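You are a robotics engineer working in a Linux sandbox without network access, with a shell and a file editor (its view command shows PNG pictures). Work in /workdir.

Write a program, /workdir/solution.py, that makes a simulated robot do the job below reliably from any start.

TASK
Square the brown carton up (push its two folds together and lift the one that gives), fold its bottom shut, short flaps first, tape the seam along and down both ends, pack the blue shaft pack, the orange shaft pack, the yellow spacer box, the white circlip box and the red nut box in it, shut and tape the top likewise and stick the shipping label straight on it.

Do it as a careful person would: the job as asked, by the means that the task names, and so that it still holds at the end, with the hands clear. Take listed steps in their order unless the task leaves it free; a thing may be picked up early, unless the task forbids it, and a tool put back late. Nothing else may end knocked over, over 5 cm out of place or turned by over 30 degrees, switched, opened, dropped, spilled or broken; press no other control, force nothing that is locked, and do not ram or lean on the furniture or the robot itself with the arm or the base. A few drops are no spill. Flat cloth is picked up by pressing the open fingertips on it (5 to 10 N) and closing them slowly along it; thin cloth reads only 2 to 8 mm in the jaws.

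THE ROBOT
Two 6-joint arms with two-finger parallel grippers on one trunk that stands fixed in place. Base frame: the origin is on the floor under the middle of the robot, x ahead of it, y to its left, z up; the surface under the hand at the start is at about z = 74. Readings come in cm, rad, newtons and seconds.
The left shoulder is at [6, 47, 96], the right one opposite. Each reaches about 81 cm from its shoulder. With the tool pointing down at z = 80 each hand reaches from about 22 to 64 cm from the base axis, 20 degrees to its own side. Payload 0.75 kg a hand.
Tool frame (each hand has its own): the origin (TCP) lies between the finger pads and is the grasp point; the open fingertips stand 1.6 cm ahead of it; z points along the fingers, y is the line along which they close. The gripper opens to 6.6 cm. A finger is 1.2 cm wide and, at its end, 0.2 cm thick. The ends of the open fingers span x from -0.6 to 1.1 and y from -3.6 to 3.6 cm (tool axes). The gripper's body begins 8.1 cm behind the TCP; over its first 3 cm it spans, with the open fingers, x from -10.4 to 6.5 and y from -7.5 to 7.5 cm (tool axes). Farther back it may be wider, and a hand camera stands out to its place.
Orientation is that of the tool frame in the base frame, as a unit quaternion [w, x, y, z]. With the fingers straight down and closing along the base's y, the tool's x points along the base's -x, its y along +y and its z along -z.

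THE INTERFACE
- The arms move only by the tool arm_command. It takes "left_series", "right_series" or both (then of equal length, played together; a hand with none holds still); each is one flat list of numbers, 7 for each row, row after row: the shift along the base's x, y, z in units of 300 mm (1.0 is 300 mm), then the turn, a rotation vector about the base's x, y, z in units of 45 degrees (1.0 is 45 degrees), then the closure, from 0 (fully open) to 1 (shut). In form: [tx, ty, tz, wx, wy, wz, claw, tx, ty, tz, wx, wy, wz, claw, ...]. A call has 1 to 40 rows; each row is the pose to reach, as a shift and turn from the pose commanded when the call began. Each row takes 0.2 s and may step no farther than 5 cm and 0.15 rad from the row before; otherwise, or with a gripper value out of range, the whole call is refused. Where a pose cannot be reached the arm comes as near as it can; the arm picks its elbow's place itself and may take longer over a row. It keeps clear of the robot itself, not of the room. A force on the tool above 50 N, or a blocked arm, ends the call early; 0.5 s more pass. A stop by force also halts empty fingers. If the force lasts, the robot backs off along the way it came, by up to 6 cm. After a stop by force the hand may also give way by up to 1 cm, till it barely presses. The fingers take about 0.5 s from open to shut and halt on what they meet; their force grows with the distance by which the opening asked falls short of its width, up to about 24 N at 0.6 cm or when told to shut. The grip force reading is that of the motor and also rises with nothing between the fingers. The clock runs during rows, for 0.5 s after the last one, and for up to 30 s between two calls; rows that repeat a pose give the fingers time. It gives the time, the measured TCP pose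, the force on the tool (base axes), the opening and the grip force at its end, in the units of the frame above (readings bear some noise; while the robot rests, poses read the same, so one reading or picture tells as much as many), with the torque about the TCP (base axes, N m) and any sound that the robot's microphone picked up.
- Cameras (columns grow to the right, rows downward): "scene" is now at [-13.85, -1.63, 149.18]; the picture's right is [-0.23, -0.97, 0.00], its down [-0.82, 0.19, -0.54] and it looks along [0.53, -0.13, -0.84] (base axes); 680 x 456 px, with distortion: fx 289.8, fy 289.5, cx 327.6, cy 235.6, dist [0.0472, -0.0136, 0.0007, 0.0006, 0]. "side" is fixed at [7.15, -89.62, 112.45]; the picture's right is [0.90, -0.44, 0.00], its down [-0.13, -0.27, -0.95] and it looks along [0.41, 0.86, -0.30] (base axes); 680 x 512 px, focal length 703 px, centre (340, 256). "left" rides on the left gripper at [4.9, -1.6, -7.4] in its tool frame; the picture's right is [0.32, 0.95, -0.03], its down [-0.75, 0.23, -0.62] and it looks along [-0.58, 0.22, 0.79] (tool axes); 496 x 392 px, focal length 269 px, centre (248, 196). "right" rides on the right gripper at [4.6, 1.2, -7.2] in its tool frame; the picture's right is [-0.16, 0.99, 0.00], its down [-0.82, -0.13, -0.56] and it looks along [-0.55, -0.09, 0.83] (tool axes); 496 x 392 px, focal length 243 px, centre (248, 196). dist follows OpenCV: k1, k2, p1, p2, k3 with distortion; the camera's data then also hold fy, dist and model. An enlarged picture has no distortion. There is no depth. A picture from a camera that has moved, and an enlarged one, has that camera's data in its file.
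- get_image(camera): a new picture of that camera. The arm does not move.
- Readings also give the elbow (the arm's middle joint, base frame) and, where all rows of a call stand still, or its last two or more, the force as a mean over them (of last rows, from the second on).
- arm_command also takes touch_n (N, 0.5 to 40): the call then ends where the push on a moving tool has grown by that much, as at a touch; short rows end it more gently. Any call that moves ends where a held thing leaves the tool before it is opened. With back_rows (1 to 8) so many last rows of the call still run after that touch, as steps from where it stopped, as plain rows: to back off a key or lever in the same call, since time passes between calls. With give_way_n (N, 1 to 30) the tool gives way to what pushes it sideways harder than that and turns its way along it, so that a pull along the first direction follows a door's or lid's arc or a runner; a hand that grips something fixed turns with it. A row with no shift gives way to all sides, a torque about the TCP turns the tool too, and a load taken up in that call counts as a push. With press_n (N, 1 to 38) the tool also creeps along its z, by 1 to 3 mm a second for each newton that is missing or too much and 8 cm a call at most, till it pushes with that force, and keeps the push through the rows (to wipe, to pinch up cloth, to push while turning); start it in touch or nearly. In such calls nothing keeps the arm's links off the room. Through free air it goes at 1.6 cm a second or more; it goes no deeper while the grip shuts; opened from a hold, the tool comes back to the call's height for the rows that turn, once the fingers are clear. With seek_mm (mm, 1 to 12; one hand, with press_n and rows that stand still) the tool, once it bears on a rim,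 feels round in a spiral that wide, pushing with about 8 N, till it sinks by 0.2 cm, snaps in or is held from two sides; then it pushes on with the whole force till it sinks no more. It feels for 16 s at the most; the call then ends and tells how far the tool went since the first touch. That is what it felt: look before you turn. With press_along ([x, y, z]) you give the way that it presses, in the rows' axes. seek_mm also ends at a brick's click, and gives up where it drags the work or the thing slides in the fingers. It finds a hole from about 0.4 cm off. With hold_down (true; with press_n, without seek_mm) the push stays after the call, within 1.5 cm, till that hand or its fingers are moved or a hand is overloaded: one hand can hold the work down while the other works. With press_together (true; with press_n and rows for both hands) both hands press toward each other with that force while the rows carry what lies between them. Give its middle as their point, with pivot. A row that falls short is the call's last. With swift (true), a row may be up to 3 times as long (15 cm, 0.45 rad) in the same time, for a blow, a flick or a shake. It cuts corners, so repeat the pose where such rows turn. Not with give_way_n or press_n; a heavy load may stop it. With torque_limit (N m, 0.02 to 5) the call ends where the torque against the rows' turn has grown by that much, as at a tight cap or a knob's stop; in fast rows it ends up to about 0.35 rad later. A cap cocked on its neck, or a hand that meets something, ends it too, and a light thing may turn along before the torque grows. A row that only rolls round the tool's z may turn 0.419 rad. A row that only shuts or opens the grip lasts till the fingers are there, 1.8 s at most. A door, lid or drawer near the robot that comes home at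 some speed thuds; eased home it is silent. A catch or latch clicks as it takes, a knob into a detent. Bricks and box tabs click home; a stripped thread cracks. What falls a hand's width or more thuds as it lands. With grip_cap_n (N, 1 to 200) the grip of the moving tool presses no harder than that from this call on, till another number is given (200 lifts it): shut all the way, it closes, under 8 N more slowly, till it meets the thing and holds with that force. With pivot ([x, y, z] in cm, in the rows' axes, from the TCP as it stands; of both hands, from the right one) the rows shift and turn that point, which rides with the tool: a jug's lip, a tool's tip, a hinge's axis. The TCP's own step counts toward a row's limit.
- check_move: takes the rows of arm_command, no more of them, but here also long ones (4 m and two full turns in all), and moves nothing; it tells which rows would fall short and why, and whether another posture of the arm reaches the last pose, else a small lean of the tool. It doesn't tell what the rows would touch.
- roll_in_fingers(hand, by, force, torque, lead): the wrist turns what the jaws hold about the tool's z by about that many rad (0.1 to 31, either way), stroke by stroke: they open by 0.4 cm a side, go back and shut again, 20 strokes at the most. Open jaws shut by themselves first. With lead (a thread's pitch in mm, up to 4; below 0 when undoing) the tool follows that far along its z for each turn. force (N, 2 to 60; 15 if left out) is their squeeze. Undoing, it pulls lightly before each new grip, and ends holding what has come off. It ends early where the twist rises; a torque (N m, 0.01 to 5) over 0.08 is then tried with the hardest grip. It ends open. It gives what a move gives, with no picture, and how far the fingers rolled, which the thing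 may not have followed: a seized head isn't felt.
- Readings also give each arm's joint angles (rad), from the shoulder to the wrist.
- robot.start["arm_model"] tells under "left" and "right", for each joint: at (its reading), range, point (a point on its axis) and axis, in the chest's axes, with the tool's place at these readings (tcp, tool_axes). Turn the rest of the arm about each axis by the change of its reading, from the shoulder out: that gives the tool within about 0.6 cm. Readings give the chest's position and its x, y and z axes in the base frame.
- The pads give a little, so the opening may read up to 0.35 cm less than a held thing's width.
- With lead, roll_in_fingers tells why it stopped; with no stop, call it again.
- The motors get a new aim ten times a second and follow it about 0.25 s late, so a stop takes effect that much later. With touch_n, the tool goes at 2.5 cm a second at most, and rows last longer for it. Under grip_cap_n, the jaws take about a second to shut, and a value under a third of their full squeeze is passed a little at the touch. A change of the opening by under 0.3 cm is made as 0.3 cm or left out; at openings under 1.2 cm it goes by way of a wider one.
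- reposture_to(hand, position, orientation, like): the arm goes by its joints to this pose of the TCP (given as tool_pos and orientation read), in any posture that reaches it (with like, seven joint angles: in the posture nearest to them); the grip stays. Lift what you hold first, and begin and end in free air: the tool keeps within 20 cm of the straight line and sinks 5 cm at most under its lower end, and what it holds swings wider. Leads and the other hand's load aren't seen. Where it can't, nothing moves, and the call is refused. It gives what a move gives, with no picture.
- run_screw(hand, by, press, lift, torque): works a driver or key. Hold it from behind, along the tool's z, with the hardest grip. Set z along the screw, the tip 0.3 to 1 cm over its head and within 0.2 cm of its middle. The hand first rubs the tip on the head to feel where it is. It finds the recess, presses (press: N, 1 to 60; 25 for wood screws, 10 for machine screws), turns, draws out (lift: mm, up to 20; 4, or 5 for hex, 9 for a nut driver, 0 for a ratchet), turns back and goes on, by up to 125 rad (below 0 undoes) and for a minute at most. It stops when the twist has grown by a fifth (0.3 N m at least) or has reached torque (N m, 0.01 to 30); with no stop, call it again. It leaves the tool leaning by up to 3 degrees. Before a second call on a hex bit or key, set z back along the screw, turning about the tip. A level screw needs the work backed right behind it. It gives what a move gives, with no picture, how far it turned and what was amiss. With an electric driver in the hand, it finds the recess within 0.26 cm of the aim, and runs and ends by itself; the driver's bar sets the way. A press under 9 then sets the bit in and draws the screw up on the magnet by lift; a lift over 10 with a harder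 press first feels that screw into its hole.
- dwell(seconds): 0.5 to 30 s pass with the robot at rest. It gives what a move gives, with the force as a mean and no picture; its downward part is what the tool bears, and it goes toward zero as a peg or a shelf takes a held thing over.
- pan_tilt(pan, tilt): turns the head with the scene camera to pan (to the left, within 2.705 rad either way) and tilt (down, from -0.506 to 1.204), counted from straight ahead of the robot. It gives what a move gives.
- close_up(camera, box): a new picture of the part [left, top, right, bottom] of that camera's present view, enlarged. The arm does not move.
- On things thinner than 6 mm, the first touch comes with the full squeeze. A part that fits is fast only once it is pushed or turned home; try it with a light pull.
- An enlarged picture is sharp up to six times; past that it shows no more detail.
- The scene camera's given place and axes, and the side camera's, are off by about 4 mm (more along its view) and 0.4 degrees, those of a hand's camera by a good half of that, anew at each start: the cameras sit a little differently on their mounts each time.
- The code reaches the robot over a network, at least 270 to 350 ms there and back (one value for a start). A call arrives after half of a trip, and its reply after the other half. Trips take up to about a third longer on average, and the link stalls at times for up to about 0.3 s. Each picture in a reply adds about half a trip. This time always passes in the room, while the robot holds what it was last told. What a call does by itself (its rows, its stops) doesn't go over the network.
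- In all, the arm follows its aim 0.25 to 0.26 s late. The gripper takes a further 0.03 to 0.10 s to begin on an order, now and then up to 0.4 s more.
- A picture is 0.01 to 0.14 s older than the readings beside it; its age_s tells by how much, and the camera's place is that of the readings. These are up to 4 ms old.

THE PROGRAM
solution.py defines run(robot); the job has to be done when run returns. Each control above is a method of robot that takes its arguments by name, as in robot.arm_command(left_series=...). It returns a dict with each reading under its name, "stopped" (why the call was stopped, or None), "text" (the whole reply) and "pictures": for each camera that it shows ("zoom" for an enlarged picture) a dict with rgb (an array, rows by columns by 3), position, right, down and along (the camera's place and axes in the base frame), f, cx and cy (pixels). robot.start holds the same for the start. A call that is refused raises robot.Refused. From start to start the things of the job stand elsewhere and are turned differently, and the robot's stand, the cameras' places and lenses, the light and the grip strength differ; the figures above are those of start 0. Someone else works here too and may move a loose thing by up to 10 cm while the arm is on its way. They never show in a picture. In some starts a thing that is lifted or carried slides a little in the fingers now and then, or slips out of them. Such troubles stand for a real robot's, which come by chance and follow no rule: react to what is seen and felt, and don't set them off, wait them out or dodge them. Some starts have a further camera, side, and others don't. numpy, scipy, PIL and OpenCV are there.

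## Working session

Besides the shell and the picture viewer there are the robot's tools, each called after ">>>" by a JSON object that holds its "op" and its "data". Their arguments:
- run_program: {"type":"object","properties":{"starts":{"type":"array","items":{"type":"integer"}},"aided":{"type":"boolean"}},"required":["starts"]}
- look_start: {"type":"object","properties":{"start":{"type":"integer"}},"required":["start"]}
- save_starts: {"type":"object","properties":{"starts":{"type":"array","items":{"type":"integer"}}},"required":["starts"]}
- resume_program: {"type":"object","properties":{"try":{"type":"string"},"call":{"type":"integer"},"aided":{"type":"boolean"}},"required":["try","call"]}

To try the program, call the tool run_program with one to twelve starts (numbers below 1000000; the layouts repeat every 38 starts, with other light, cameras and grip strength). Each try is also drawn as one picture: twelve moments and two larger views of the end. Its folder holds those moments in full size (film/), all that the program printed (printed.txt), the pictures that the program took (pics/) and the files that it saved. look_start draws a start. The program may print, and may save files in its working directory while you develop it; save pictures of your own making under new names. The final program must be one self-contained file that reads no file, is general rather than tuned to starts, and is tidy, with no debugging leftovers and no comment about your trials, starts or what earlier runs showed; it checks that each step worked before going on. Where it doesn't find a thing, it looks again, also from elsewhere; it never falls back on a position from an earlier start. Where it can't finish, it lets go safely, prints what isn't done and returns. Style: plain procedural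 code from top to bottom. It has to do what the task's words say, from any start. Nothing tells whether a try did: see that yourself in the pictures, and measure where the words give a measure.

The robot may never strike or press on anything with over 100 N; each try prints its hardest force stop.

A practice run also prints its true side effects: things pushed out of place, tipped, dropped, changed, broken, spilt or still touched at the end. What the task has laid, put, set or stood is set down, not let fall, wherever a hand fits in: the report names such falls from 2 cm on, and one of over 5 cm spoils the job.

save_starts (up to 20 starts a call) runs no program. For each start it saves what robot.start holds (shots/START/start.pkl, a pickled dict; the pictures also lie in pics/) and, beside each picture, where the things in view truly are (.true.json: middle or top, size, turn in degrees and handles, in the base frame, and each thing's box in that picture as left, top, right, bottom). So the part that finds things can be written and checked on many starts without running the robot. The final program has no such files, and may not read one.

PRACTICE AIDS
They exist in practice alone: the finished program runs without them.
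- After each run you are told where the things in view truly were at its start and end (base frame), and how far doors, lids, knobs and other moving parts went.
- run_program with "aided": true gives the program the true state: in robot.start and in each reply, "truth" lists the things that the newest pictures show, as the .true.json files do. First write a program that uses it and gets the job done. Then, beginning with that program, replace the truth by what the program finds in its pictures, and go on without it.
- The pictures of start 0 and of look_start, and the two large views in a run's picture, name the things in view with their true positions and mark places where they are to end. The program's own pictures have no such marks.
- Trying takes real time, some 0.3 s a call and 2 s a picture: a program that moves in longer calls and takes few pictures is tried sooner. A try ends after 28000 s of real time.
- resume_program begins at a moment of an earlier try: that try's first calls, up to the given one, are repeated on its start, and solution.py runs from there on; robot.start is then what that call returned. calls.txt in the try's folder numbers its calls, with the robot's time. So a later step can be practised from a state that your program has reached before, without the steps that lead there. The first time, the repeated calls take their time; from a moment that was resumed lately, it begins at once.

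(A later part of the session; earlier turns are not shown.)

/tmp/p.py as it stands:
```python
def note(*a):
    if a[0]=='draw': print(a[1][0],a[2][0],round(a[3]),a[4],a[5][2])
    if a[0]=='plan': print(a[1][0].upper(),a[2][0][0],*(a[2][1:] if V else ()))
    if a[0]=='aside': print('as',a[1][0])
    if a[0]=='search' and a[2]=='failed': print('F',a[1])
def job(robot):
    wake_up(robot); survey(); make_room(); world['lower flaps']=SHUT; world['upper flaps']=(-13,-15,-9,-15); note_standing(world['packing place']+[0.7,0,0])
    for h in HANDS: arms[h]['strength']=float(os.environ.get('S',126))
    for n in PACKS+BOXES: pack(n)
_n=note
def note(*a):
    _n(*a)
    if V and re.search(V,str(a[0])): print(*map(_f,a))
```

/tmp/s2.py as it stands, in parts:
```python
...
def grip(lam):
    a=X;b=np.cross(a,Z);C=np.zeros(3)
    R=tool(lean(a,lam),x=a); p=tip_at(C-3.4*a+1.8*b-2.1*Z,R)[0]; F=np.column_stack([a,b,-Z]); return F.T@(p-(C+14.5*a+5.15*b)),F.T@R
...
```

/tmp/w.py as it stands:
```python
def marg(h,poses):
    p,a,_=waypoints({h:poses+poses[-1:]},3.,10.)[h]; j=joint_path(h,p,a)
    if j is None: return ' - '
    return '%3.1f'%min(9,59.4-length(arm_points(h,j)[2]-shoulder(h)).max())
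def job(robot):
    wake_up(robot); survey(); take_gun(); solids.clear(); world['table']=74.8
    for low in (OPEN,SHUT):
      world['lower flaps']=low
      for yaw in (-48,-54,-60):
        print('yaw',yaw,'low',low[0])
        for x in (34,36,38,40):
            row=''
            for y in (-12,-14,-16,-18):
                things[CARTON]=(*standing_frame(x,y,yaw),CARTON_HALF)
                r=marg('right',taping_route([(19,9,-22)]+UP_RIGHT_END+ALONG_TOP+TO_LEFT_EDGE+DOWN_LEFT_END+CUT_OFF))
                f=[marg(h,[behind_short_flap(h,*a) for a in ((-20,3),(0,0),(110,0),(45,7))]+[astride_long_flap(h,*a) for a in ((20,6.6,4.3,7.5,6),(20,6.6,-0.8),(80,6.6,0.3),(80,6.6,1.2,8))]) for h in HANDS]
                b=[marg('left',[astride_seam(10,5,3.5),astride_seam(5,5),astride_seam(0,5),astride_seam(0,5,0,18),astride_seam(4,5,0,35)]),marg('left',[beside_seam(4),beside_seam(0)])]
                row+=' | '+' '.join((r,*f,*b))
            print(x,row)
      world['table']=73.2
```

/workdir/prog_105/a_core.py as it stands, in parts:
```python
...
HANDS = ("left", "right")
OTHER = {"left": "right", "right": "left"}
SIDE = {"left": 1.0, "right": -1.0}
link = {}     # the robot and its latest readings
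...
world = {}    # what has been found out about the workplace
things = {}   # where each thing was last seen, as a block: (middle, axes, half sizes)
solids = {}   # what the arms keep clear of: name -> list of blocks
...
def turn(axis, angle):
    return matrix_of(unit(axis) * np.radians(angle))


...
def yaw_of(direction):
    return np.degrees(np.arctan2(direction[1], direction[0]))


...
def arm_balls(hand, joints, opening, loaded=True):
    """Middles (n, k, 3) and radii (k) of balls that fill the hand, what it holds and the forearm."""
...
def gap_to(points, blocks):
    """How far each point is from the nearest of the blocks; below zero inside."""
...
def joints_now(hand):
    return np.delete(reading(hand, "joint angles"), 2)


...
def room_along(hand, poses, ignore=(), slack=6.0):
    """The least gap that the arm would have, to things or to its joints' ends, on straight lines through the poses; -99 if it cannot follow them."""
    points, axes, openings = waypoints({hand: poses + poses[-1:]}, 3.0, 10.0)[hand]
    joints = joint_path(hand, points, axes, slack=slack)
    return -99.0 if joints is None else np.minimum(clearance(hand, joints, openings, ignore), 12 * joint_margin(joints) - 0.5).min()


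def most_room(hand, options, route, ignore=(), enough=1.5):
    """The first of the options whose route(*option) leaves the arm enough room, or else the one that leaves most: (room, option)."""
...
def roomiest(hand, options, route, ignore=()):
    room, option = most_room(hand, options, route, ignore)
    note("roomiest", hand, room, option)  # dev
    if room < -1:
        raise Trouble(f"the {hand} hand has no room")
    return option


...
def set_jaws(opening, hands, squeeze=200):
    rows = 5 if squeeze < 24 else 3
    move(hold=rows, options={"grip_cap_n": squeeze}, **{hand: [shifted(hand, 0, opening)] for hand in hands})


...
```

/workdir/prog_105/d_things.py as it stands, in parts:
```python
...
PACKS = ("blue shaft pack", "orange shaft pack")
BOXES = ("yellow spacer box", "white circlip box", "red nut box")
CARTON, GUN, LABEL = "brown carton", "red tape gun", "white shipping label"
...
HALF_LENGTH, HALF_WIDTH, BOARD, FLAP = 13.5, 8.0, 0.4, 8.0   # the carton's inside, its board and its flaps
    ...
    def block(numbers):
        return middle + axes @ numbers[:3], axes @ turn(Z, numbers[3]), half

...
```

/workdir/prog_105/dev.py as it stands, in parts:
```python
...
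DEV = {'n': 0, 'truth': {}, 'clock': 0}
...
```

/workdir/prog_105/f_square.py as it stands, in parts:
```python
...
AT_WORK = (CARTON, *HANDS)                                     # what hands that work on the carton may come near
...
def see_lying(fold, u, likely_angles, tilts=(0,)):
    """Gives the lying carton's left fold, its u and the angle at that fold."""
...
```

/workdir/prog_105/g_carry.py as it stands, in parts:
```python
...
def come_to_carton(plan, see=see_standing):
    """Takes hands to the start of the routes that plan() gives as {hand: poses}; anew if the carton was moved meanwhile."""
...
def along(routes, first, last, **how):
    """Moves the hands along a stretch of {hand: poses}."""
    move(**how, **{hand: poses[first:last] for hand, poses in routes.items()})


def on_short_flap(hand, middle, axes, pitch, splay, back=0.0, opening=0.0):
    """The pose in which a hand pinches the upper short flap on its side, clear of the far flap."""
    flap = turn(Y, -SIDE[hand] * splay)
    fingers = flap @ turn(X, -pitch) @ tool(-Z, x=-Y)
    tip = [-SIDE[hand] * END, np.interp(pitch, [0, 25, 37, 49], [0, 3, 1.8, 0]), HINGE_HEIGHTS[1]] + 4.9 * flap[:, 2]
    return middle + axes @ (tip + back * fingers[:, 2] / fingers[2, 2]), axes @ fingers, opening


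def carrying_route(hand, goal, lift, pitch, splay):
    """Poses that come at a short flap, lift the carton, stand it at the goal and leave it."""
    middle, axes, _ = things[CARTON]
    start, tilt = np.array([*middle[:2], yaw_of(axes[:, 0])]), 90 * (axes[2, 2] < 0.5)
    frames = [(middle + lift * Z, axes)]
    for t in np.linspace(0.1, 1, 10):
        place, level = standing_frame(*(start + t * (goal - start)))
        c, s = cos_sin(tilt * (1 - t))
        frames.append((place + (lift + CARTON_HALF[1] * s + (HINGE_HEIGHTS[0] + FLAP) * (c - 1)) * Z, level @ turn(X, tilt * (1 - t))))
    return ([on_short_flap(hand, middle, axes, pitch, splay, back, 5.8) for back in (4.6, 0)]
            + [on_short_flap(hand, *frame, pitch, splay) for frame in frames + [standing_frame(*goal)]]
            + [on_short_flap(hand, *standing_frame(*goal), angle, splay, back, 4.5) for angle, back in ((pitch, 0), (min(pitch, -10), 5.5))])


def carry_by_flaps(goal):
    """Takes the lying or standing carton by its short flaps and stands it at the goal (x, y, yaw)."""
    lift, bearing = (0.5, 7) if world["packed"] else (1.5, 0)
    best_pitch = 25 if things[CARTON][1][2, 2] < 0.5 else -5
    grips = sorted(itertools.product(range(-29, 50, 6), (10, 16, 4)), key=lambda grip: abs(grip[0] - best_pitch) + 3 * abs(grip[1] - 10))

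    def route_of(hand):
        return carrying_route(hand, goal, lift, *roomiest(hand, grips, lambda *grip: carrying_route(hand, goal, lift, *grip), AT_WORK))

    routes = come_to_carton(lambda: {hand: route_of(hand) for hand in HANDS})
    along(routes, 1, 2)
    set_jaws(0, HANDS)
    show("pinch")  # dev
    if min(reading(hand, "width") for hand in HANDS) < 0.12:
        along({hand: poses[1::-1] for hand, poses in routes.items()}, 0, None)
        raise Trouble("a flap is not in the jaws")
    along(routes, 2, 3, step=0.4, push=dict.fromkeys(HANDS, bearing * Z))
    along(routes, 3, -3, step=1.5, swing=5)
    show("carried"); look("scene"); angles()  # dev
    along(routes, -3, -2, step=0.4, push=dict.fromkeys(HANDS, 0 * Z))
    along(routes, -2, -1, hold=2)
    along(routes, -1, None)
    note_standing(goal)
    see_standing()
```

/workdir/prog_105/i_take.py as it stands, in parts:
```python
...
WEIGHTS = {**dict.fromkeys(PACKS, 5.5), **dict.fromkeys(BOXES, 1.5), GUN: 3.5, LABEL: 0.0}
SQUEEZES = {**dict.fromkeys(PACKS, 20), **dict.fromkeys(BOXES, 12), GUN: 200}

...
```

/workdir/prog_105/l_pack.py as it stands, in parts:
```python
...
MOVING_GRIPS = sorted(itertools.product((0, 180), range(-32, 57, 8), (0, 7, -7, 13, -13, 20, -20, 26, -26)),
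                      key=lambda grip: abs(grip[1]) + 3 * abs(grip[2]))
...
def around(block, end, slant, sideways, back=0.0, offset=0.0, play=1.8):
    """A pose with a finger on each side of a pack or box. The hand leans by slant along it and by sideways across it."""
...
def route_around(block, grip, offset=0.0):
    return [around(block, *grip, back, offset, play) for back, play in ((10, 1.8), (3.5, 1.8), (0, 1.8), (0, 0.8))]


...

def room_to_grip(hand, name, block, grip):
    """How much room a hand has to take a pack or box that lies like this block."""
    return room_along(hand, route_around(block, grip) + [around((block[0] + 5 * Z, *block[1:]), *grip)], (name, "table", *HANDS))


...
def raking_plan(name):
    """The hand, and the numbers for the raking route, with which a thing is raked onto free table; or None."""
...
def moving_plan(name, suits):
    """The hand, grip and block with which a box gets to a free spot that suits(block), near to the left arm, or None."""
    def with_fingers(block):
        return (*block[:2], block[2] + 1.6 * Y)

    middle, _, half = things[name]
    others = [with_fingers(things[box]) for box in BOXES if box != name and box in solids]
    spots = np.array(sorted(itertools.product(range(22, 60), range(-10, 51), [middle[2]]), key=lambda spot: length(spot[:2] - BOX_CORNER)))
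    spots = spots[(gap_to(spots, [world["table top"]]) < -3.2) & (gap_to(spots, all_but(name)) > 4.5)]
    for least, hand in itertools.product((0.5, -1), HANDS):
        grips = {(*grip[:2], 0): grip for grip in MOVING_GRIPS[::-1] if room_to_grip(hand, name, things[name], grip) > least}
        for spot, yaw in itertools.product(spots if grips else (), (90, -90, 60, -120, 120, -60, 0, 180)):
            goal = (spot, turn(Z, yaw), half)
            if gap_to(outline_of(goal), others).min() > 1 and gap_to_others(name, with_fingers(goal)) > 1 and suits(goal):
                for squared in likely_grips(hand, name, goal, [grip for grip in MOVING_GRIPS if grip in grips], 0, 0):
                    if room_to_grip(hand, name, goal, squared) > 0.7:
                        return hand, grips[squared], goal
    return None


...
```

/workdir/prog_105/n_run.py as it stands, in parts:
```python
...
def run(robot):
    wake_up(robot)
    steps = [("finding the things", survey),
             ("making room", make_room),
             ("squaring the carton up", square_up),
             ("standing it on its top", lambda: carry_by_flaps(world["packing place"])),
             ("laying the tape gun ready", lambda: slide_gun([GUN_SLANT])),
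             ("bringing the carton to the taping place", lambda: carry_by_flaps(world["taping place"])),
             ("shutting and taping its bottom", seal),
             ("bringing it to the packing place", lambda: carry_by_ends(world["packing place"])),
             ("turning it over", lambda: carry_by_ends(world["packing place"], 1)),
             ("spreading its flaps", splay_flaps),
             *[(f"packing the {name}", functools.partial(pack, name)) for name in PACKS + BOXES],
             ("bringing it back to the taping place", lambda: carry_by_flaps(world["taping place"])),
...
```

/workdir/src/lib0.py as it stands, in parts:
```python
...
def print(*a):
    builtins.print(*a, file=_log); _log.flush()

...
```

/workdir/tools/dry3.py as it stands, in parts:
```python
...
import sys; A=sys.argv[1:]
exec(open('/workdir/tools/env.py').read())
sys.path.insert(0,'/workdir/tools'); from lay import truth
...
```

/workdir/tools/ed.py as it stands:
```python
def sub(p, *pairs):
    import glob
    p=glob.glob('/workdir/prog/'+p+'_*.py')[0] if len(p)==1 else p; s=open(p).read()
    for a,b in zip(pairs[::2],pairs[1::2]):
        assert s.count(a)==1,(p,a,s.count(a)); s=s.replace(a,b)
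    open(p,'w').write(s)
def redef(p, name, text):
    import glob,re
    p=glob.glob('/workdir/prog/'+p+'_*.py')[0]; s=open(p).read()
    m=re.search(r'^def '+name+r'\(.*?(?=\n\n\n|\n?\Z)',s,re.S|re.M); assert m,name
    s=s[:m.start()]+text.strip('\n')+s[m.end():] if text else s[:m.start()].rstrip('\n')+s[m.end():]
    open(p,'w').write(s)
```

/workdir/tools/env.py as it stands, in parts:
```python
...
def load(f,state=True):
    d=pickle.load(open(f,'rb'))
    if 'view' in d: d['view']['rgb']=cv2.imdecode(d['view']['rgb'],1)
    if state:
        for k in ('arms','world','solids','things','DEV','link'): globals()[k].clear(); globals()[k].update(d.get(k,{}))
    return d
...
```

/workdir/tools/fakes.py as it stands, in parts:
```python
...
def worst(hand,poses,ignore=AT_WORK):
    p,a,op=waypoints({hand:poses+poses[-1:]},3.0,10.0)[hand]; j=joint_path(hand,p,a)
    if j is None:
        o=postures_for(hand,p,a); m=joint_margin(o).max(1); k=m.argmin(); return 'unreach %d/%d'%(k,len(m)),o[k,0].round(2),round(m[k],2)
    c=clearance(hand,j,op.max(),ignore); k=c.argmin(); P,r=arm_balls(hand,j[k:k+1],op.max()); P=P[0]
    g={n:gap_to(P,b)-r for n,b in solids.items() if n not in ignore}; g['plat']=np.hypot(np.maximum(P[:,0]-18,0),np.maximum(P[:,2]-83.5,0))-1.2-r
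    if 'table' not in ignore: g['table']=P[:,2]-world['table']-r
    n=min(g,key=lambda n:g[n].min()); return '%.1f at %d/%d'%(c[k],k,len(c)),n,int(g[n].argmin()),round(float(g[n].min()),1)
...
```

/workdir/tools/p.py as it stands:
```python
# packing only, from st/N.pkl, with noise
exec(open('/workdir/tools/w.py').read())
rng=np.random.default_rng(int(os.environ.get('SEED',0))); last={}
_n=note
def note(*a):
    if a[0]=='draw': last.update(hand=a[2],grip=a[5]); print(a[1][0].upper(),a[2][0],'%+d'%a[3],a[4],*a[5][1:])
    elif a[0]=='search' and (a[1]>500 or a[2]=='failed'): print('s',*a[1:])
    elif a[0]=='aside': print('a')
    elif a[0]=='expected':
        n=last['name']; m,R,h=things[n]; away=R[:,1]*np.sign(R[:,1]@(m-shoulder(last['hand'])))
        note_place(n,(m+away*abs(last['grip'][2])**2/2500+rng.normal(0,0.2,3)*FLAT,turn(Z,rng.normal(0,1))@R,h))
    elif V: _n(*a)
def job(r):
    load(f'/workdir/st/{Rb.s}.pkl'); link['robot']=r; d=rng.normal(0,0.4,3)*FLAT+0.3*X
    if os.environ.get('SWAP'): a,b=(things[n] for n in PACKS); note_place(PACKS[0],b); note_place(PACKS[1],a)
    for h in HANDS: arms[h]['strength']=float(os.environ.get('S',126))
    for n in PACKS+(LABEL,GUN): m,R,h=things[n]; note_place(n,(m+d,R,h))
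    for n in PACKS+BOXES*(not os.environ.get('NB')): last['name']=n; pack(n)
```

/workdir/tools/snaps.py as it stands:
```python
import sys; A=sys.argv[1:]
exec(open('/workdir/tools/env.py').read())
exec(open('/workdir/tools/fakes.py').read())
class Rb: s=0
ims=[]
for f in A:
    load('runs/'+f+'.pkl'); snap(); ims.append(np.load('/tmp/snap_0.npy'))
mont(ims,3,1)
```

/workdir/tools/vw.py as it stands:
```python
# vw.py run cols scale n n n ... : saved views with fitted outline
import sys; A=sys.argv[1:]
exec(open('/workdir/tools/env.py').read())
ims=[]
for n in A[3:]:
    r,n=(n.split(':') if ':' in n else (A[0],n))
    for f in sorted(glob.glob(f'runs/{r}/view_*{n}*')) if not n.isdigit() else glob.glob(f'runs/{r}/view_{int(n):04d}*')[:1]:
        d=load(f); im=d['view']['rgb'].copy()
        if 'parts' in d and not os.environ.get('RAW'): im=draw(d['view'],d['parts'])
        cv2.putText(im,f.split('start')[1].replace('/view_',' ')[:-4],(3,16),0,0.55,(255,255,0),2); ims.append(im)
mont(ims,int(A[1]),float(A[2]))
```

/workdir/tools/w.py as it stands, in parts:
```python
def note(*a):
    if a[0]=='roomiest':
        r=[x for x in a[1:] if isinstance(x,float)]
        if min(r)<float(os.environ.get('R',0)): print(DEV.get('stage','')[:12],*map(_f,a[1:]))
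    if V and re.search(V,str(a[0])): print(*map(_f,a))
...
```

View /workdir/v/a.png

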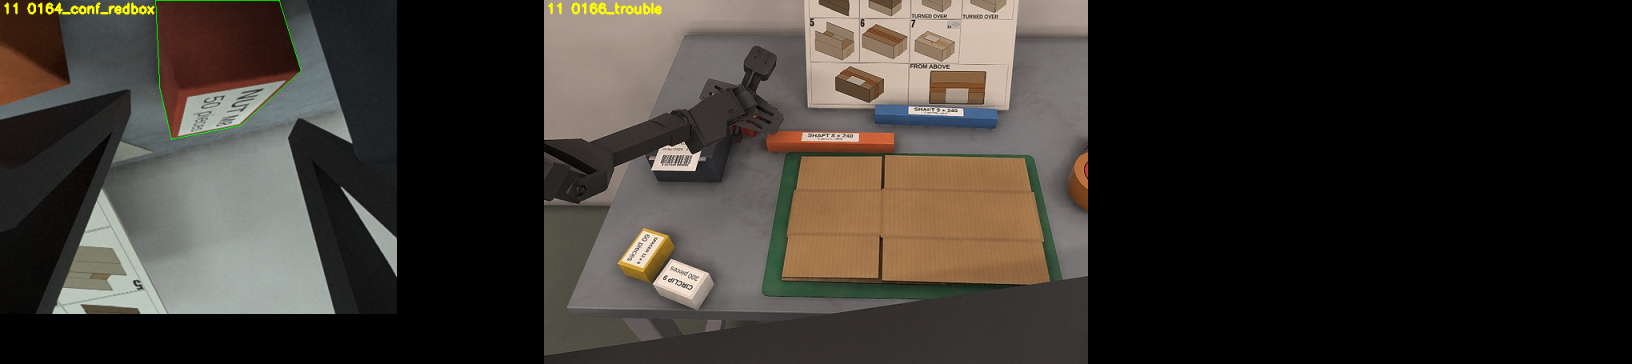

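```bash
cd /workdir && cat tools/fakes.py | head -150; cat tools/w.py tools/dryall.sh
```

```text
def explain(hand,poses,ignore=AT_WORK):
    points,axes,op=waypoints({hand:poses+poses[-1:]},3.0,10.0)[hand]; o=postures_for(hand,points,axes); m=joint_margin(o)
    for k in range(len(o)): print(hand,points[k],o[k,0],o[k,1,3:],m[k],clearance(hand,o[k,:1],op.max(),ignore))
if os.environ.get('X'):
    _mr=most_room
    def most_room(hand,options,route,ignore=(),enough=1.5):
        options=list(options); r=_mr(hand,options,route,ignore,enough)
        if r[0]<0: print(r); explain(hand,route(*r[1]),ignore); sys.exit()
        return r
def spotted(n,*a):
    note_place(n,things[n]); return True
def dev_gun(*a): pass
def gripped(*a): return True
def heard(s): return 9
def see_in_hand(h): pass
def dev_inside(h): pass
def worst(hand,poses,ignore=AT_WORK):
    p,a,op=waypoints({hand:poses+poses[-1:]},3.0,10.0)[hand]; j=joint_path(hand,p,a)
    if j is None:
        o=postures_for(hand,p,a); m=joint_margin(o).max(1); k=m.argmin(); return 'unreach %d/%d'%(k,len(m)),o[k,0].round(2),round(m[k],2)
    c=clearance(hand,j,op.max(),ignore); k=c.argmin(); P,r=arm_balls(hand,j[k:k+1],op.max()); P=P[0]
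    g={n:gap_to(P,b)-r for n,b in solids.items() if n not in ignore}; g['plat']=np.hypot(np.maximum(P[:,0]-18,0),np.maximum(P[:,2]-83.5,0))-1.2-r
    if 'table' not in ignore: g['table']=P[:,2]-world['table']-r
    n=min(g,key=lambda n:g[n].min()); return '%.1f at %d/%d'%(c[k],k,len(c)),n,int(g[n].argmin()),round(float(g[n].min()),1)
def dev_label(t): pass

def snap(extra=()):
    k=4; im=np.full((290,400,3),255,np.uint8)
    def px(p): return np.int32(np.c_[(55-p[:,1])*k,(86-p[:,0])*k])
    def poly(b,c,t=-1):
        h=cv2.convexHull(px(corners_of(*b))); cv2.fillConvexPoly(im,h,c) if t<0 else cv2.polylines(im,[h],True,c,1)
    col={'blue':(0,80,255),'orange':(255,140,0),'yellow':(220,200,0),'white':(150,150,150),'red':(230,0,0),'brown':(200,160,110)}
    poly(world['table top'],(232,232,240)); poly(world['mat'],(200,230,200))
    for n in things:
        for b in solids.get(n,[]): poly(b,(40,40,40) if n==LABEL else col[n.split()[0]],1 if b[2][2]<0.1 else -1)
    for P in ('packing place','taping place'): poly((*standing_frame(*world[P]),CARTON_HALF),(0,150,0),1)
    for b in extra: poly(b,(255,0,255),1)
    for h in HANDS: cv2.circle(im,px(shoulder(h)[None])[0].tolist(),int(58*k),(170,170,255),1)
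    cv2.putText(im,str(Rb.s),(3,285),0,0.6,(0,0,0),2); cv2.rectangle(im,(0,0),(399,289),(0,0,0),1); np.save(f'/tmp/snap_{Rb.s}.npy',im)
confirmed=spotted
def tape_shows(v,spots): return np.full(len(spots),world['upper flaps'][2]>72)
def see_label_in_hand(r): return (0,0)
def label_lies_straight(): return True
def dev_near(*a): pass
def note(*a):
    if a[0]=='roomiest':
        r=[x for x in a[1:] if isinstance(x,float)]
        if min(r)<float(os.environ.get('R',0)): print(DEV.get('stage','')[:12],*map(_f,a[1:]))
    if V and re.search(V,str(a[0])): print(*map(_f,a))
def dev_steps(steps):
    for h in HANDS: arms[h]['strength']=float(os.environ.get('S',126))
    return [s for s in steps if not (os.environ.get('NP') and 'packing the' in s[0])]
def dev_trouble(t): raise t
job=run
#!/bin/bash
# dryall.sh exp.py [starts]: two processes; output sorted in /tmp/all.txt
cd /workdir; E=$1; shift; S=${@:-$(seq 0 37)}; export OMP_NUM_THREADS=1 OPENBLAS_NUM_THREADS=1; rm -f /tmp/dry_*.txt
echo $S | tr ' ' '\n' | xargs -P2 -I{} sh -c "timeout ${T:-200} python3 -u tools/dry3.py $E {} > /tmp/dry_{}.txt 2>&1"
for s in $S; do echo "[$s] $(sed 's/ shaft pack//; s/ spacer box\| circlip box\| nut box//; s/.run:[0-9]*., //g; s/.dev_trouble:[0-9]*., //; s/^ *//' /tmp/dry_$s.txt | tr '\n' ';')"; done > /tmp/all.txt
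```

```bash
cd /workdir && cat > /tmp/a.py <<'E'
exec(open('/workdir/tools/env.py').read())
s=open('tools/fakes.py').read(); exec(s[s.index('def worst'):s.index('def dev_label')])
d=load('runs/105_start11/state_165.pkl'); n='red nut box'
print(things[LABEL][0], yaw_of(things[LABEL][1][:,0]), {k:v for k,v in DEV['truth'].items() if 'feed' in k or 'printer' in k})
print(worst('left',route_around(things[n],(0,40,20)),(n,'table',*HANDS)))
R=sorted(((room_to_grip('left',n,things[n],g),g) for g in MOVING_GRIPS),reverse=True)[:8]; print([(round(float(a),1),g) for a,g in R])
P,r=arm_balls('left',joints_now('left')[None],6.0); g=gap_to(P[0],solids[LABEL])-r; print(g.round(1))
print(raking_plan(n))
E
python3 /tmp/a.py
```

```text
[54.64 22.92 81.26] -10.206973918946215 {'label feeder': {'name': 'label feeder', 'centre': [56.8, 22.7, 77.7], 'size': [12.0, 11.8, 7.5], 'yaw': -100.0, 'tilt': 0, 'foot_top_z': [73.9, 81.4], 'n': 165}}
('-0.9 at 6/8', 'white shipping label', 23, -0.9)
[(-0.6, (0, 40, 26)), (-0.9, (0, 40, 20)), (-1.0, (0, 32, 13)), (-1.2, (0, 48, 26)), (-1.4, (0, 40, 13)), (-1.5, (0, 32, 7)), (-1.5, (0, 48, 20)), (-1.9, (0, 56, 26))]
[ 5.5  3.5  1.4  0.7  7.1  6.2  5.8  5.5  9.5  8.   6.3  5.   5.   5.6  7.5  5.7  3.7  2.   2.3  3.1  8.5  4.3  1.5 -0.7 10.7  8.2  3.9  6.1  8.3  9.2 14.1 18.9 23.  26.5]
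('left', (0, 0, np.float64(12.023560024754994), 54, 1))
```

```bash
cd /workdir && python3 - <<'E'
exec(open('/workdir/tools/ed.py').read())
sub('l','''def room_to_grip(hand, name, block, grip):
    """How much room a hand has to take a pack or box that lies like this block."""
    return room_along(hand, route_around(block, grip) + [around((block[0] + 5 * Z, *block[1:]), *grip)], (name, "table", *HANDS))''',
'''def room_to_grip(hand, name, block, grip, ignore=()):
    """How much room a hand has to take a pack or box that lies like this block."""
    return room_along(hand, route_around(block, grip) + [around((block[0] + 5 * Z, *block[1:]), *grip)], (name, "table", *HANDS, *ignore))''',
'''        grips = {(*grip[:2], 0): grip for grip in MOVING_GRIPS[::-1] if room_to_grip(hand, name, things[name], grip) > least}''',
'''        grips = {(*grip[:2], 0): grip for grip in MOVING_GRIPS[::-1] if room_to_grip(hand, name, things[name], grip) > least
                 and room_to_grip(hand, name, things[name], grip, (CARTON, *BOXES, *PACKS)) > -0.2}''')
sub('i','dict.fromkeys(BOXES, 12)','dict.fromkeys(BOXES, 7)')
E
V='aside|rake|draw|plan' timeout 400 python3 tools/dry3.py tools/w.py 11 2>&1 | cut -c1-200;  awk '$1>=150 && $1<=225' runs/105_start25/log.txt | cut -c1-200 | head -50; python3 tools/snaps.py 105_start25/state_213; python3 tools/vw.py 105_start25 2 0.8 214
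```

```text
aside white circlip box left (0 0 0) [49.7  10.   75.68] [29.   22.   75.68] 60.00
aside yellow spacer box left (0 0 0) [35.9  28.7  75.68] [31.   32.   75.68] 90.00
aside white circlip box left (0 0 0) [29.   22.   75.68] [30.   23.   75.68] 90.00
draw blue shaft pack right 10.82 ppR (0 12 0)
plan blue shaft pack (right (0 0 13) (0 -2.50 -4.50) 0)
draw orange shaft pack right 10.82 pppppp (180 12 0)
plan orange shaft pack (right (180 8 -7) (0 2.50 -4.50) 8)
plan yellow spacer box (left (0 32 0) (8.80 0 -1.70) 32)
plan white circlip box (left (0 -8 0) (-8.20 0 -1.70) -8)
rake red nut box (left (0 0 12.66 54 1))
rake red nut box (left (0 0 12.66 54 1))
rake red nut box (left (0 0 12.66 54 1))
rake red nut box (left (0 0 12.66 54 1))
rake red nut box (left (0 0 12.66 54 1))
rake red nut box (left (0 0 12.66 54 1))
rake red nut box (left (0 0 12.66 54 1))
rake red nut box (left (0 0 12.66 54 1))
rake red nut box (left (0 0 12.66 54 1))
11 TROUBLE no hand can bring the red nut box to the carton ['run:60', 'dev_trouble:9', 'run:56', 'pack:352']
150 trial l p [47.17 17.74 77.95] dp [-0.03 -0.11  0.  ] dR [ 0.5  0.1 -0.2] F [-0.9  1.2 -7.5] w 4.96
150 strength 32.38 126.00
151 lifted l p [47.17 17.76 80.88] dp [-0.04 -0.09 -0.06] dR [ 0.5  0.  -0.3] F [ 0.  -0.4 -6.6] w 4.96
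159 CKPT squaring the carton up t 336.40 cpu 39.16
160 carton fit [ 36.12   5.14 -65.19   2.48  -0.09] 1.00 1.00
160  carton (41.40 -7.20 75.10) -65.00 0  {}
160 roomiest 4.26 (20 0) 1.03 25 1.64 8
164 carton fit [ 36.09   5.11 -65.12   2.22   0.  ] 1.00 0.82
164  carton (41.40 -7.20 75.10) -65.00 0  {backwall:178.0 leftwall:2.0 rightwall:2.0}
165 touch 0.00 -0.10 -0.11
166 push 15 -0.18 -0.01 (0.07 -0.25)
168 carton fit [ 36.2    4.74 -65.39   2.19   0.02] 1.00 0.77
168  carton (41.50 -7.60 75.10) -65.00 0  {backwall:178.0 leftwall:2.0 rightwall:2.0}
182 carton fit [ 36.2    4.82 -65.44   2.28  -0.1 ] 1.00 1.00
182  carton (41.40 -7.50 75.10) -65.00 0  {}
182 roomiest 4.51 (20 0) 0.91 25 1.75 8
186 carton fit [ 36.16   4.81 -65.38   2.27  -0.01] 1.00 0.82
186  carton (41.40 -7.50 75.10) -65.00 0  {backwall:178.0 leftwall:2.0 rightwall:2.0}
187 touch -0.15 -0.16 -0.25
188 push 15 -0.17 -0.18 (0.20 -0.32)
190 carton fit [ 36.28   4.91 -65.78  16.34  -0.05] 1.00 0.80
190  carton (41.50 -7.50 75.20) -66.00 0  {backwall:164.0 leftwall:16.0 rightwall:16.0}
193 forked l p [38.99 -1.24 75.7 ] dp [-0.08  0.22 -0.56] dR [0.8 0.5 0.2] F [ 0.5 -0.7  2.3] w 0.0
193 forked r p [ 47.06 -23.92  91.06] dp [-0.05 -0.02  0.37] dR [ 0.2 -0.1 -0.6] F [8.6 0.3 5.4] w 6.6
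194 carton fit [ 39.59  -1.64 -65.38  96.92  -0.69] 0.89 0.81
194  carton (44.50 -13.80 75.50) -65.00 2  {backwall:82.7 leftwall:97.3 rightwall:97.3}
197 carton fit [ 38.97  -1.58 -64.73  96.48  -0.27] 0.92 0.89
197  carton (44.30 -13.80 75.10) -65.00 0  {backwall:84.2 rightwall:95.8}
200 over carton (44.70 -14.10 75.10) -59.00 0  {backwall:45.0 rightwall:135.0}
200 over r p [ 44.01 -16.62  86.34] dp [0.17 0.   0.05] dR [ 0.3  0.1 -0.6] F [ 0.1 -1.8 10.3] w 6.6
213 carton fit [ 37.83  -3.21 -58.63  90.93  -0.21] 0.98 0.98
213  carton (44.40 -14.70 75.10) -59.00 0  {}
213 CKPT standing it on its top t 471.70 cpu 51.67
213 roomiest left -99.00 (25 10)
213 TROUBLE the left hand has no room (<lambda>:2563 carry_by_flaps:1482 come_to_carton:1434 <lambda>:1482 route_of:1480 roomiest:466)
213 CKPT trouble t 471.70 cpu 51.73
223 roomiest left -99.00 (25 10)
223 TROUBLE the left hand has no room (<lambda>:2563 carry_by_flaps:1482 come_to_carton:1434 <lambda>:1482 route_of:1480 roomiest:466)
223 CKPT trouble t 488.40 cpu 51.91
```

```bash
cd /workdir && sed -n 110,230p prog/f_square.py; cat prog/k_flip.py
```

```text
def dragging_route(hand, places, slant, way, side, roll):
    """Poses that set a hand's pads on the flat carton, take it through the places (left fold, axes) and leave it."""
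    fold, axes = places[0]
    away = unit((fold + axes @ [way, side, 0] - shoulder(hand)) * FLAT) @ axes
    fingers = tool(lean(away, slant), x=-away) @ turn(Z, roll)
    return [in_frame(place, [way, side, up], fingers, 4.0) for place, up in [(places[0], 7), *((place, 0.6) for place in places), (places[-1], 7)]]


def drag_to_roomier_place(fold, u, angle, room):
    """Slides the carton under the pads of both hands to where it is easier to open. Tells whether there was such a place."""
    rim = np.array([[way, side, 0] for way in np.linspace(0, 43, 23) for side in np.linspace(-13, 13, 14)])
    needed = min(gap_to(fold + rim @ turn(Z, yaw_of(u)).T, all_but(CARTON)).min() - 0.2, 1.0)
    for share, shift in itertools.product((0.3, 0.5, 0.7, 1.0), (0 * X, -3 * X, 3 * X, -5 * Y, 5 * Y)):
        places = [(fold + t * (share * (ROOMY_FOLD - fold) * FLAT + shift), turn(Z, yaw_of(u) - t * share * (90 + yaw_of(u))))
                  for t in np.linspace(0, 1, 7)]
        if (min(gap_to(place + rim @ axes.T, all_but(CARTON)).min() for place, axes in places) >= needed
                and squaring_plan(places[-1][0], places[-1][1][:, 0], angle)[0] > max(room + 0.5, 0.3)):
            break
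    else:
        return False
    spots = {"left": itertools.product((17, 22, 30), (3,), (-5, -10, 0, 5), (0, 40, -40)),
             "right": itertools.product((17,), (26, 21, 33), (0, 5, 9), (0, 40, -40))}
    routes = {hand: dragging_route(hand, places, *roomiest(hand, spots[hand], functools.partial(dragging_route, hand, places), (*AT_WORK, "table")))
              for hand in HANDS}
    for hand in HANDS:
        travel(hand, routes[hand])
    if length(see_lying(fold, u, [angle])[0] - fold) < 1:
        along(routes, 1, 2, step=0.8)
        exert(left=-6 * Z, right=-6 * Z)
        along(routes, 2, -1, step=1, swing=3)
        exert(left=0 * Z, right=0 * Z)
        along(routes, -1, None)
        things[CARTON] = (*lying_frame(*places[-1][0][:2], yaw_of(places[-1][1][:, 0]), angle), CARTON_HALF)
    return True


def take_folds(fold, u, angle, plan, height, force):
    """Brings the hands to the folds. Of a flat carton, they push these together and lift the right one.

    Gives the corner angle that the carton has then, or None if it has been moved or did not give.
    It gives only if the right fingertips push close to the crease; height is how far above it they aim.
    """
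    first = {hand: poses[0] for hand, poses in raising_routes(fold, u, angle, *plan).items()}

    def at(hand, back, up=0.0):
        return first[hand][0] - SIDE[hand] * back * u + (up + height * (hand == "right")) * Z, *first[hand][1:]

    def lifted(more):
        return {"left": [first["left"]], "right": [against_right_fold(fold, u, angle + more, height - 0.15, plan[-1])]}

    for hand, poses in raising_routes(fold, u, angle, *plan).items():
        travel(hand, [at(hand, 1.3, 6)] + poses)
    with_both(at, [(1.3, 2)])
    if length(see_lying(fold, u, [angle])[0] - fold) < 0.6:
        move(step=0.6, left=[at("left", back) for back in (0.5, 0, 0)], right=[at("right", back) for back in (1.4, 0.9, -0.1)])
        if angle > 12:
            return angle
        note("touch", height, pose_now("left")[0][2] - fold[2], pose_now("right")[0][2] - fold[2] - 0.56)  # dev
        exert(left=force * u, right=-force * u)
        note("push", force, pose_now("left")[0][2] - fold[2], pose_now("right")[0][2] - fold[2] - 0.56, [(pose_now(hand)[0] - pose_sent(hand)[0]) @ u * SIDE[hand] for hand in HANDS])  # dev
        if sum((pose_now(hand)[0] - pose_sent(hand)[0]) @ u * SIDE[hand] for hand in HANDS) < 1.8:
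            move(step=0.5, **lifted(14))
            if see_lying(fold, u, angle + np.array([14, 0, 7, 22]), (0, 5))[2] > angle + 7:
                move(step=1, push={"left": 4 * u, "right": -4 * u}, **lifted(22))
                return angle + 22
        move(step=0.5, push=dict.fromkeys(HANDS, 0 * u), **lifted(3))
    with_both(at, [(1.3, 1), (1.3, 6)])
    return None


def raise_fold(fold, u, angle, plan):
    """Opens the carton between the hands until the right hand alone can hold it. Gives its left fold, u and corner angle."""
    routes = raising_routes(fold, u, angle, *plan)
    along(routes, 1, 9, step=1, push={"left": u, "right": -u})
    along(routes, 9, None, step=0.6, push={"right": -8 * Z - 2 * u})
    show("forked")  # dev
    place = fold + plan[0] * u
    held = see_lying(place, u, (PAST_UPRIGHT, 70, 40), (0, 3))[2] > 93
    if not held:
        move(step=1, push={"right": 0 * Z}, right=[shifted("right", 6 * Z + u)])
    move(step=1, push={"left": 0 * u}, left=leaving_left_fold(place, u))
    park("left")
    return see_lying(place, u, (PAST_UPRIGHT, 115, 70, 40))


def lean_over(fold, u, angle, seconds):
    """The right hand, astride the right fold, leans the carton to the left as far as it goes until the creases have set."""
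    move(step=0.8, push={"right": -4 * Z}, right=[astride_right_fold(fold, u, leaning) for leaning in np.linspace(angle + 4, 135, 8)])
    ask("dwell", seconds=seconds)
    look("scene"); angles("over"); show("over", ["right"])  # dev
    move(step=0.8, push={"right": 0 * Z}, right=[astride_right_fold(fold, u, leaning) for leaning in np.linspace(130, 90, 9)])
    move(step=1, right=[astride_right_fold(fold, u, 84, up) for up in (1, 5)])


def square_up():
    """Opens the flat carton, and folds it on past upright until it stays square."""
    tries = list(zip((0, -0.15, 0.15, -0.3, 0.3) * 2, [15] * 5 + [22] * 5))
    for _ in range(len(tries)):
        (middle, axes, _), angle = things[CARTON], world["corner angle"]
        fold = (middle - (HALF_LENGTH + HALF_WIDTH * cos_sin(angle)[0]) * axes[:, 0]) * FLAT + (world["table"] + MAT + BOARD) * Z
        fold, u, angle = see_lying(fold, axes[:, 0], (angle, 90, 2, 22, 45, 70, 110))
        if angle > 86:
            return
        room, plan = squaring_plan(fold, u, angle)
        if room > 0.1 or angle > 30 or not drag_to_roomier_place(fold, u, angle, room):
            if room < -1:
                raise Trouble("the hands have no room at the carton's folds")
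            height, force = tries.pop(0)
            opened = take_folds(fold, u, angle, plan, height - 0.5 * (12 < angle < 54), force)
            if opened:
                fold, u, held = raise_fold(fold, u, opened, plan)
                if held > 90:
                    lean_over(fold, u, held, 4 if angle < 65 else min(3 * (90 - angle), 30))
        free_hands()
    raise Trouble("the carton does not stay square")
# ------------------------------------------------------------------ turning the carton over

def on_end_wall(hand, frame, height, twist, tilt, out=0.0, up=0.0):
    """The pose in which both pads of a hand bear on the end wall on its side."""
    half_turn = turn(Z, 180 * (hand == "left"))
    tip = [CARTON_HALF[0] + 0.6 * abs(cos_sin(tilt)[1]) + out, 0, height]
    return in_frame((frame[0] + up * Z, frame[1] @ half_turn), tip, turn(X, twist) @ tool(lean(-X, 90 - tilt), x=Z), FULL_OPENING)


def squeezing_route(hand, goal, way, twist, tilt):
    """Poses that come at an end wall, carry the carton to the goal and leave it. With a way of 1 or -1 they roll it over."""
    middle, axes, _ = things[CARTON]
    start, height = np.array([*middle[:2], yaw_of(axes[:, 0])]), -1.5 if way else 2.5
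    poses = [on_end_wall(hand, (middle, axes), height, twist, tilt, out, up) for out, up in ((2.5, 6), (2, 0), (0, 0))]
    for t, lift in [(t, 2.5 if way else 0.8) for t in np.linspace(0, 1, 19)] + [(1, 0)]:
        (place, level), (c, s) = standing_frame(*(start + t * (goal - start))), cos_sin(180 * t * abs(way))
        rolled = level @ turn(X, 180 * t * way)
        above_mat = (place[2] - world["table"] - MAT + height) * c if c > 0 else (height - CARTON_HALF[2]) * c
        frame = place * FLAT + (world["table"] + MAT + min(above_mat + lift + 20 * s, 21)) * Z - height * rolled[:, 2], rolled
        poses.append(on_end_wall(hand, frame, height, twist, tilt * c))
    return poses + [on_end_wall(hand, frame, height, twist, tilt * c, out, up) for out, up in ((2.5, 0.3), (3, 7))]


def carry_by_ends(goal, way=0):
    """Takes the standing carton between both hands and stands it at the goal; with a way of 1 or -1, the other way up."""
    grips = sorted(itertools.product(range(-180, 180, 10), (17, -17)), key=lambda grip: -grip[1] * cos_sin(grip[0])[0])

    def route_of(hand):
        return squeezing_route(hand, goal, way, *roomiest(hand, grips, lambda *grip: squeezing_route(hand, goal, way, *grip), AT_WORK))

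    def squeeze(yaw):
        return {hand: 18 * SIDE[hand] * heading(yaw) for hand in HANDS}

    routes = come_to_carton(lambda: {hand: route_of(hand) for hand in HANDS})
    along(routes, 1, 2)
    along(routes, 2, 3, step=0.5)
    exert(**squeeze(yaw_of(things[CARTON][1][:, 0])))
    show("squeeze")  # dev
    along(routes, 3, 4, step=0.6)
    along(routes, 4, -3, step=1.5, swing=5, push=squeeze(goal[2]))
    show("carried"); look("scene"); angles()  # dev
    along(routes, -3, -2, step=0.4, hold=1)
    exert(left=0 * Z, right=0 * Z)
    along(routes, -2, None, step=1.2)
    if way:
        world.update({"lower flaps": SHUT, "upper flaps": OPEN})
    note_standing(goal)
    see_standing()
```

```bash
cd /workdir && python3 - <<'E'
import glob,re,numpy as np
for f in sorted(glob.glob('/workdir/runs/09[6-7]_*/log.txt')+glob.glob('/workdir/runs/105_*/log.txt')):
    L=open(f).read()
    m=re.search(r'CKPT squaring(.*?)CKPT standing',L,re.S)
    if not m: continue
    F=[np.array(x.split(),float) for x in re.findall(r'carton fit \[(.*?)\]',m[1])]
    sl=float(re.findall(r'roomiest \S+ \(.*?\) \S+ \S+ \S+ (\S+)',m[1])[-1])
    a=[x for x in F if x[3]<30][-1]; b=F[-1]; u=np.array([np.cos(np.radians(a[2])),np.sin(np.radians(a[2]))]); d=b[:2]-a[:2]-sl*u
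    print(f.split('/')[3].replace('_start','s'),'yaw %.0f d %.0f u %.1f w %.1f n%d ang %.0f;'%(a[2],b[2]-a[2],d@u,d@[-u[1],u[0]],m[1].count(' push '),b[3]),end=' ')
E
cat tools/dry3.py; grep -n 'rake' tools/p.py
```

```text
096s1 yaw -82 d 6 u 1.2 w -1.5 n1 ang 91; 096s15 yaw -87 d 2 u 0.2 w -0.7 n1 ang 91; 096s19 yaw -101 d 4 u -0.2 w -0.6 n1 ang 90; 096s20 yaw -92 d 5 u 0.4 w -2.3 n2 ang 92; 096s23 yaw -93 d 4 u 0.7 w -1.7 n1 ang 91; 096s28 yaw -90 d 3 u 0.1 w -0.5 n1 ang 90; 096s33 yaw -95 d 3 u 0.3 w -1.6 n1 ang 91; 096s36 yaw -95 d 7 u 0.7 w -2.8 n1 ang 91; 096s5 yaw -78 d 5 u 0.4 w -1.0 n1 ang 91; 097s1 yaw -82 d 9 u 1.0 w -1.5 n1 ang 91; 097s15 yaw -86 d 3 u 0.5 w -0.8 n1 ang 91; 097s2 yaw -79 d 8 u 0.5 w -2.7 n1 ang 91; 097s20 yaw -92 d 3 u -0.9 w 0.5 n1 ang 93; 097s21 yaw -91 d 4 u 0.4 w -1.5 n2 ang 91; 097s23 yaw -94 d 9 u 0.5 w -0.7 n1 ang 91; 097s25 yaw -66 d 6 u -1.2 w -0.7 n2 ang 91; 097s26 yaw -94 d 13 u 0.2 w -0.4 n1 ang 91; 097s28 yaw -89 d 2 u -0.5 w -0.3 n2 ang 89; 097s33 yaw -95 d 4 u 0.5 w -0.8 n1 ang 91; 097s5 yaw -77 d 5 u 0.8 w -1.2 n1 ang 91; 105s0 yaw -95 d 10 u 0.8 w -1.8 n1 ang 91; 105s11 yaw -101 d 8 u -0.2 w -0.3 n1 ang 91; 105s12 yaw -104 d 4 u 0.2 w -0.5 n1 ang 91; 105s13 yaw -89 d 2 u 0.8 w -1.3 n1 ang 91; 105s14 yaw -94 d 7 u 0.7 w -1.5 n1 ang 91; 105s16 yaw -98 d 3 u 0.5 w -1.2 n1 ang 91; 105s25 yaw -66 d 7 u 0.0 w -1.9 n2 ang 91; 105s26 yaw -94 d 13 u 0.4 w -0.5 n1 ang 91; 105s4 yaw -91 d 8 u 0.1 w -0.3 n1 ang 91; 105s6 yaw -93 d 9 u 0.1 w -0.3 n2 ang 89; 105s8 yaw -91 d 18 u -0.0 w 0.1 n1 ang 91; 105s9 yaw -98 d 7 u 0.8 w -2.0 n1 ang 91; # dry3.py exp.py starts... : ideal robot, vision replaced by expectation
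import sys; A=sys.argv[1:]
exec(open('/workdir/tools/env.py').read())
sys.path.insert(0,'/workdir/tools'); from lay import truth
V=os.environ.get('V')
def note(*a):
    if V and re.search(V,str(a[0])): print('  ',*map(_f,a))
def show(*a): pass
def angles(*a): pass
def ckpt(n=''): DEV['stage']=n
class Rb:
    Refused=KeyError
    def rd(s): return dict(link['readings'],text='',stopped=None,clock=Rb.t,pictures=dict(Rb.start['pictures'],zoom=Rb.start['pictures']['scene']))
    def arm_command(s,**kw):
        for h in HANDS:
            if h+'_series' in kw:
                r=np.array(kw[h+'_series']).reshape(-1,7); r=np.vstack([np.zeros(7),r]); R=matrix_of(r[:,3:6]*np.pi/4)
                assert len(r)<=41 and length(np.diff(r[:,:3],axis=0)).max()*30<=5 and angle_between(R[1:],R[:-1]).max()<=0.15,'step'
        Rb.t+=0.2*len(r)+0.7
        return s.rd()
    def __getattr__(s,n): return lambda **kw:s.rd()
def dev_moved(h,row,stop,o): link['readings'][h+'_joint angles']=list(np.insert(row[6:12],2,0)); link['readings'][h+'_width']=max(row[21],0.25)
def survey():
    T=truth(Rb.s); world['table']=T['yellow spacer box']['foot_top_z'][0] if 'yellow spacer box' in T else 74; world['table felt']=True
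    solids["back of the table"] = [([102, 0, 90], np.eye(3), [25, 100, 25])]; look('scene')
    for n in HALF_SIZES:
        t=T.get(n.replace('white ship','ship'))
        if not t: continue
        c=np.array(t['centre'])+(8*heading(t['yaw']) if n==CARTON else 0); yaw=t['yaw']+90*(n==LABEL)
        if n!=GUN and heading(yaw)@(X if n==LABEL else -Y)<0: yaw+=180
        note_place(n,as_block(n,[*c[:2],yaw,t['size'][0]/7.44 if n in BOXES else 1,0]))
    note_place(GUN,as_block(GUN,[*json.load(open('/workdir/tools/guns.json'))[str(Rb.s)],1,0])); m=json.load(open('/workdir/tools/mats.json'))[str(Rb.s)]; note_table(np.array([*m[:2],world['table']]),turn(Z,m[2]))
    try: feel_table()
    except Trouble as e:
        if 'not felt' not in str(e): raise

def find(n): return things[n]
def fit_carton(blocks,guesses,spread,least=0):
    if len(guesses)==7 and guesses[0][3]>95: guesses=guesses[1:]
    solids[CARTON]=blocks(guesses[0]); return guesses[0]
if os.path.exists('/workdir/tools/fakes.py'): exec(open('/workdir/tools/fakes.py').read())
exec(open(A[0]).read())
for s in (range(38) if A[1]=='all' else map(int,A[1:])):
    Rb.s=s; Rb.t=0; Rb.start=pickle.load(open(f'/workdir/shots/{s}/start.pkl','rb')); DEV['n']=0; DEV.pop('left',0); t0=time.time()
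    try: job(Rb()); print(s,'ok',round(Rb.t),DEV['n'],round(time.time()-t0,1))
    except Trouble as e: snap(); print(s,'TROUBLE',e,[f'{f.name}:{f.lineno}' for f in traceback.extract_tb(e.__traceback__)][1:])
```

```bash
cd /workdir && python3 - <<'E'
exec(open('/workdir/tools/ed.py').read())
sub('g','''def carry_by_flaps(goal):
    """Takes the lying or standing carton by its short flaps and stands it at the goal (x, y, yaw)."""
    lift, bearing = (0.5, 7) if world["packed"] else (1.5, 0)
    best_pitch = 25 if things[CARTON][1][2, 2] < 0.5 else -5
    grips = sorted(itertools.product(range(-29, 50, 6), (10, 16, 4)), key=lambda grip: abs(grip[0] - best_pitch) + 3 * abs(grip[1] - 10))

    def route_of(hand):
        return carrying_route(hand, goal, lift, *roomiest(hand, grips, lambda *grip: carrying_route(hand, goal, lift, *grip), AT_WORK))
''','''def flap_grips():
    """Pitches and splays to pinch a short flap at, the easiest first."""
    best_pitch = 25 if things[CARTON][1][2, 2] < 0.5 else -5
    return sorted(itertools.product(range(-29, 50, 6), (10, 16, 4)), key=lambda grip: abs(grip[0] - best_pitch) + 3 * abs(grip[1] - 10))


def carry_by_flaps(goal):
    """Takes the lying or standing carton by its short flaps and stands it at the goal (x, y, yaw)."""
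    def route_of(hand):
        route = functools.partial(carrying_route, hand, goal)
        return route(*roomiest(hand, flap_grips(), route, AT_WORK))
''','''def carrying_route(hand, goal, lift, pitch, splay):''','''def carrying_route(hand, goal, pitch, splay):''',
'''    middle, axes, _ = things[CARTON]
    start, tilt =''','''    (middle, axes, _), lift = things[CARTON], 0.5 if world["packed"] else 1.5
    start, tilt =''','push=dict.fromkeys(HANDS, bearing * Z))','push=dict.fromkeys(HANDS, (7 if world["packed"] else 0) * Z))')
open('prog/g_carry.py','a').write('''

def swing_end_nearer(hand):
    """Draws one end of the lying carton toward the robot by its flap."""
    def swung(angle):
        (middle, axes, _), swing = things[CARTON], turn(Z, SIDE[hand] * angle)
        return middle + SIDE[hand] * HALF_LENGTH * (axes - swing @ axes)[:, 0], swing @ axes

    def route(*grip):
        return [on_short_flap(hand, *swung(angle), *grip, back, opening) for angle, back, opening
                in ((0, 4.6, 5.8), (0, 0, 5.8), (6, 0, 0), (12, 0, 0), (12, 0, 4.5), (12, 4.6, 4.5))]

    routes = come_to_carton(lambda: {hand: route(*roomiest(hand, flap_grips(), route, AT_WORK))})
    along(routes, 1, 2)
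    set_jaws(0, [hand])
    along(routes, 2, 4, step=0.6)
    set_jaws(4.5, [hand])
    along(routes, 5, None)
    middle, axes = swung(12)
    see_lying(middle - HALF_LENGTH * axes[:, 0], axes[:, 0], [90])


def stand_up():
    """Stands the lying carton on its top. If a hand cannot get at its flap, the other one first turns the carton toward it."""
    goal = world["packing place"]
    for hand in HANDS * 3:
        if most_room(hand, flap_grips(), functools.partial(carrying_route, hand, goal), AT_WORK, -0.3)[0] < -0.3:
            note("SWING", OTHER[hand])  # dev
            swing_end_nearer(OTHER[hand])
    carry_by_flaps(goal)
''')
sub('n','lambda: carry_by_flaps(world["packing place"])','stand_up')
E
cat > tools/w2.py <<'E'
exec(open('/workdir/tools/w.py').read())
def dev_steps(steps):
    def up():
        import copy
        S=copy.deepcopy((arms,world,things,solids,link['readings']))
        for d in (0,8,18):
            for t,s in zip((arms,world,things,solids,link['readings']),copy.deepcopy(S)): t.update(s)
            m,a,_=things[CARTON]; u=a[:,0]; see_lying(m-HALF_LENGTH*u+0.4*u-1.2*np.cross(Z,u),turn(Z,d)@u,[90]); print('d',d,end=' ')
            try: stand_up()
            except Trouble as e: print(e)
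    return steps[:3]+[('up',up)]
E
V=SWING T=120 tools/dryall.sh tools/w2.py; grep -v 'd 0 d 8 d 18 [0-9]* ok' /tmp/all.txt | cut -c1-250
```

```text
[2] d 0 SWING right;up right -0.37 (49 16);SWING left;up left -0.52 (43 10);SWING right;up right -0.52 (43 4);SWING left;up left -1.20 (31 10);the left hand has no room;d 8 SWING right;SWING right;up right -0.37 (49 16);SWING left;up left -0.52 (43 1
[25] d 0 d 8 SWING right;d 18 SWING right;SWING right;25 ok 291 105 4.8;
[37] squaring the 0.41 (36 40) 0.79 25 -99.00 0;squaring the 1.63 (30 20) 1.62 29 -0.23 2;squaring the 1.69 (20 20) 1.95 33 -0.03 4;squaring the 1.23 (36 40) 0.50 25 -99.00 0;squaring the 1.64 (25 0) 5.82 33 -0.12 8;d 0 SWING left;up left -0.37 (49 1
```

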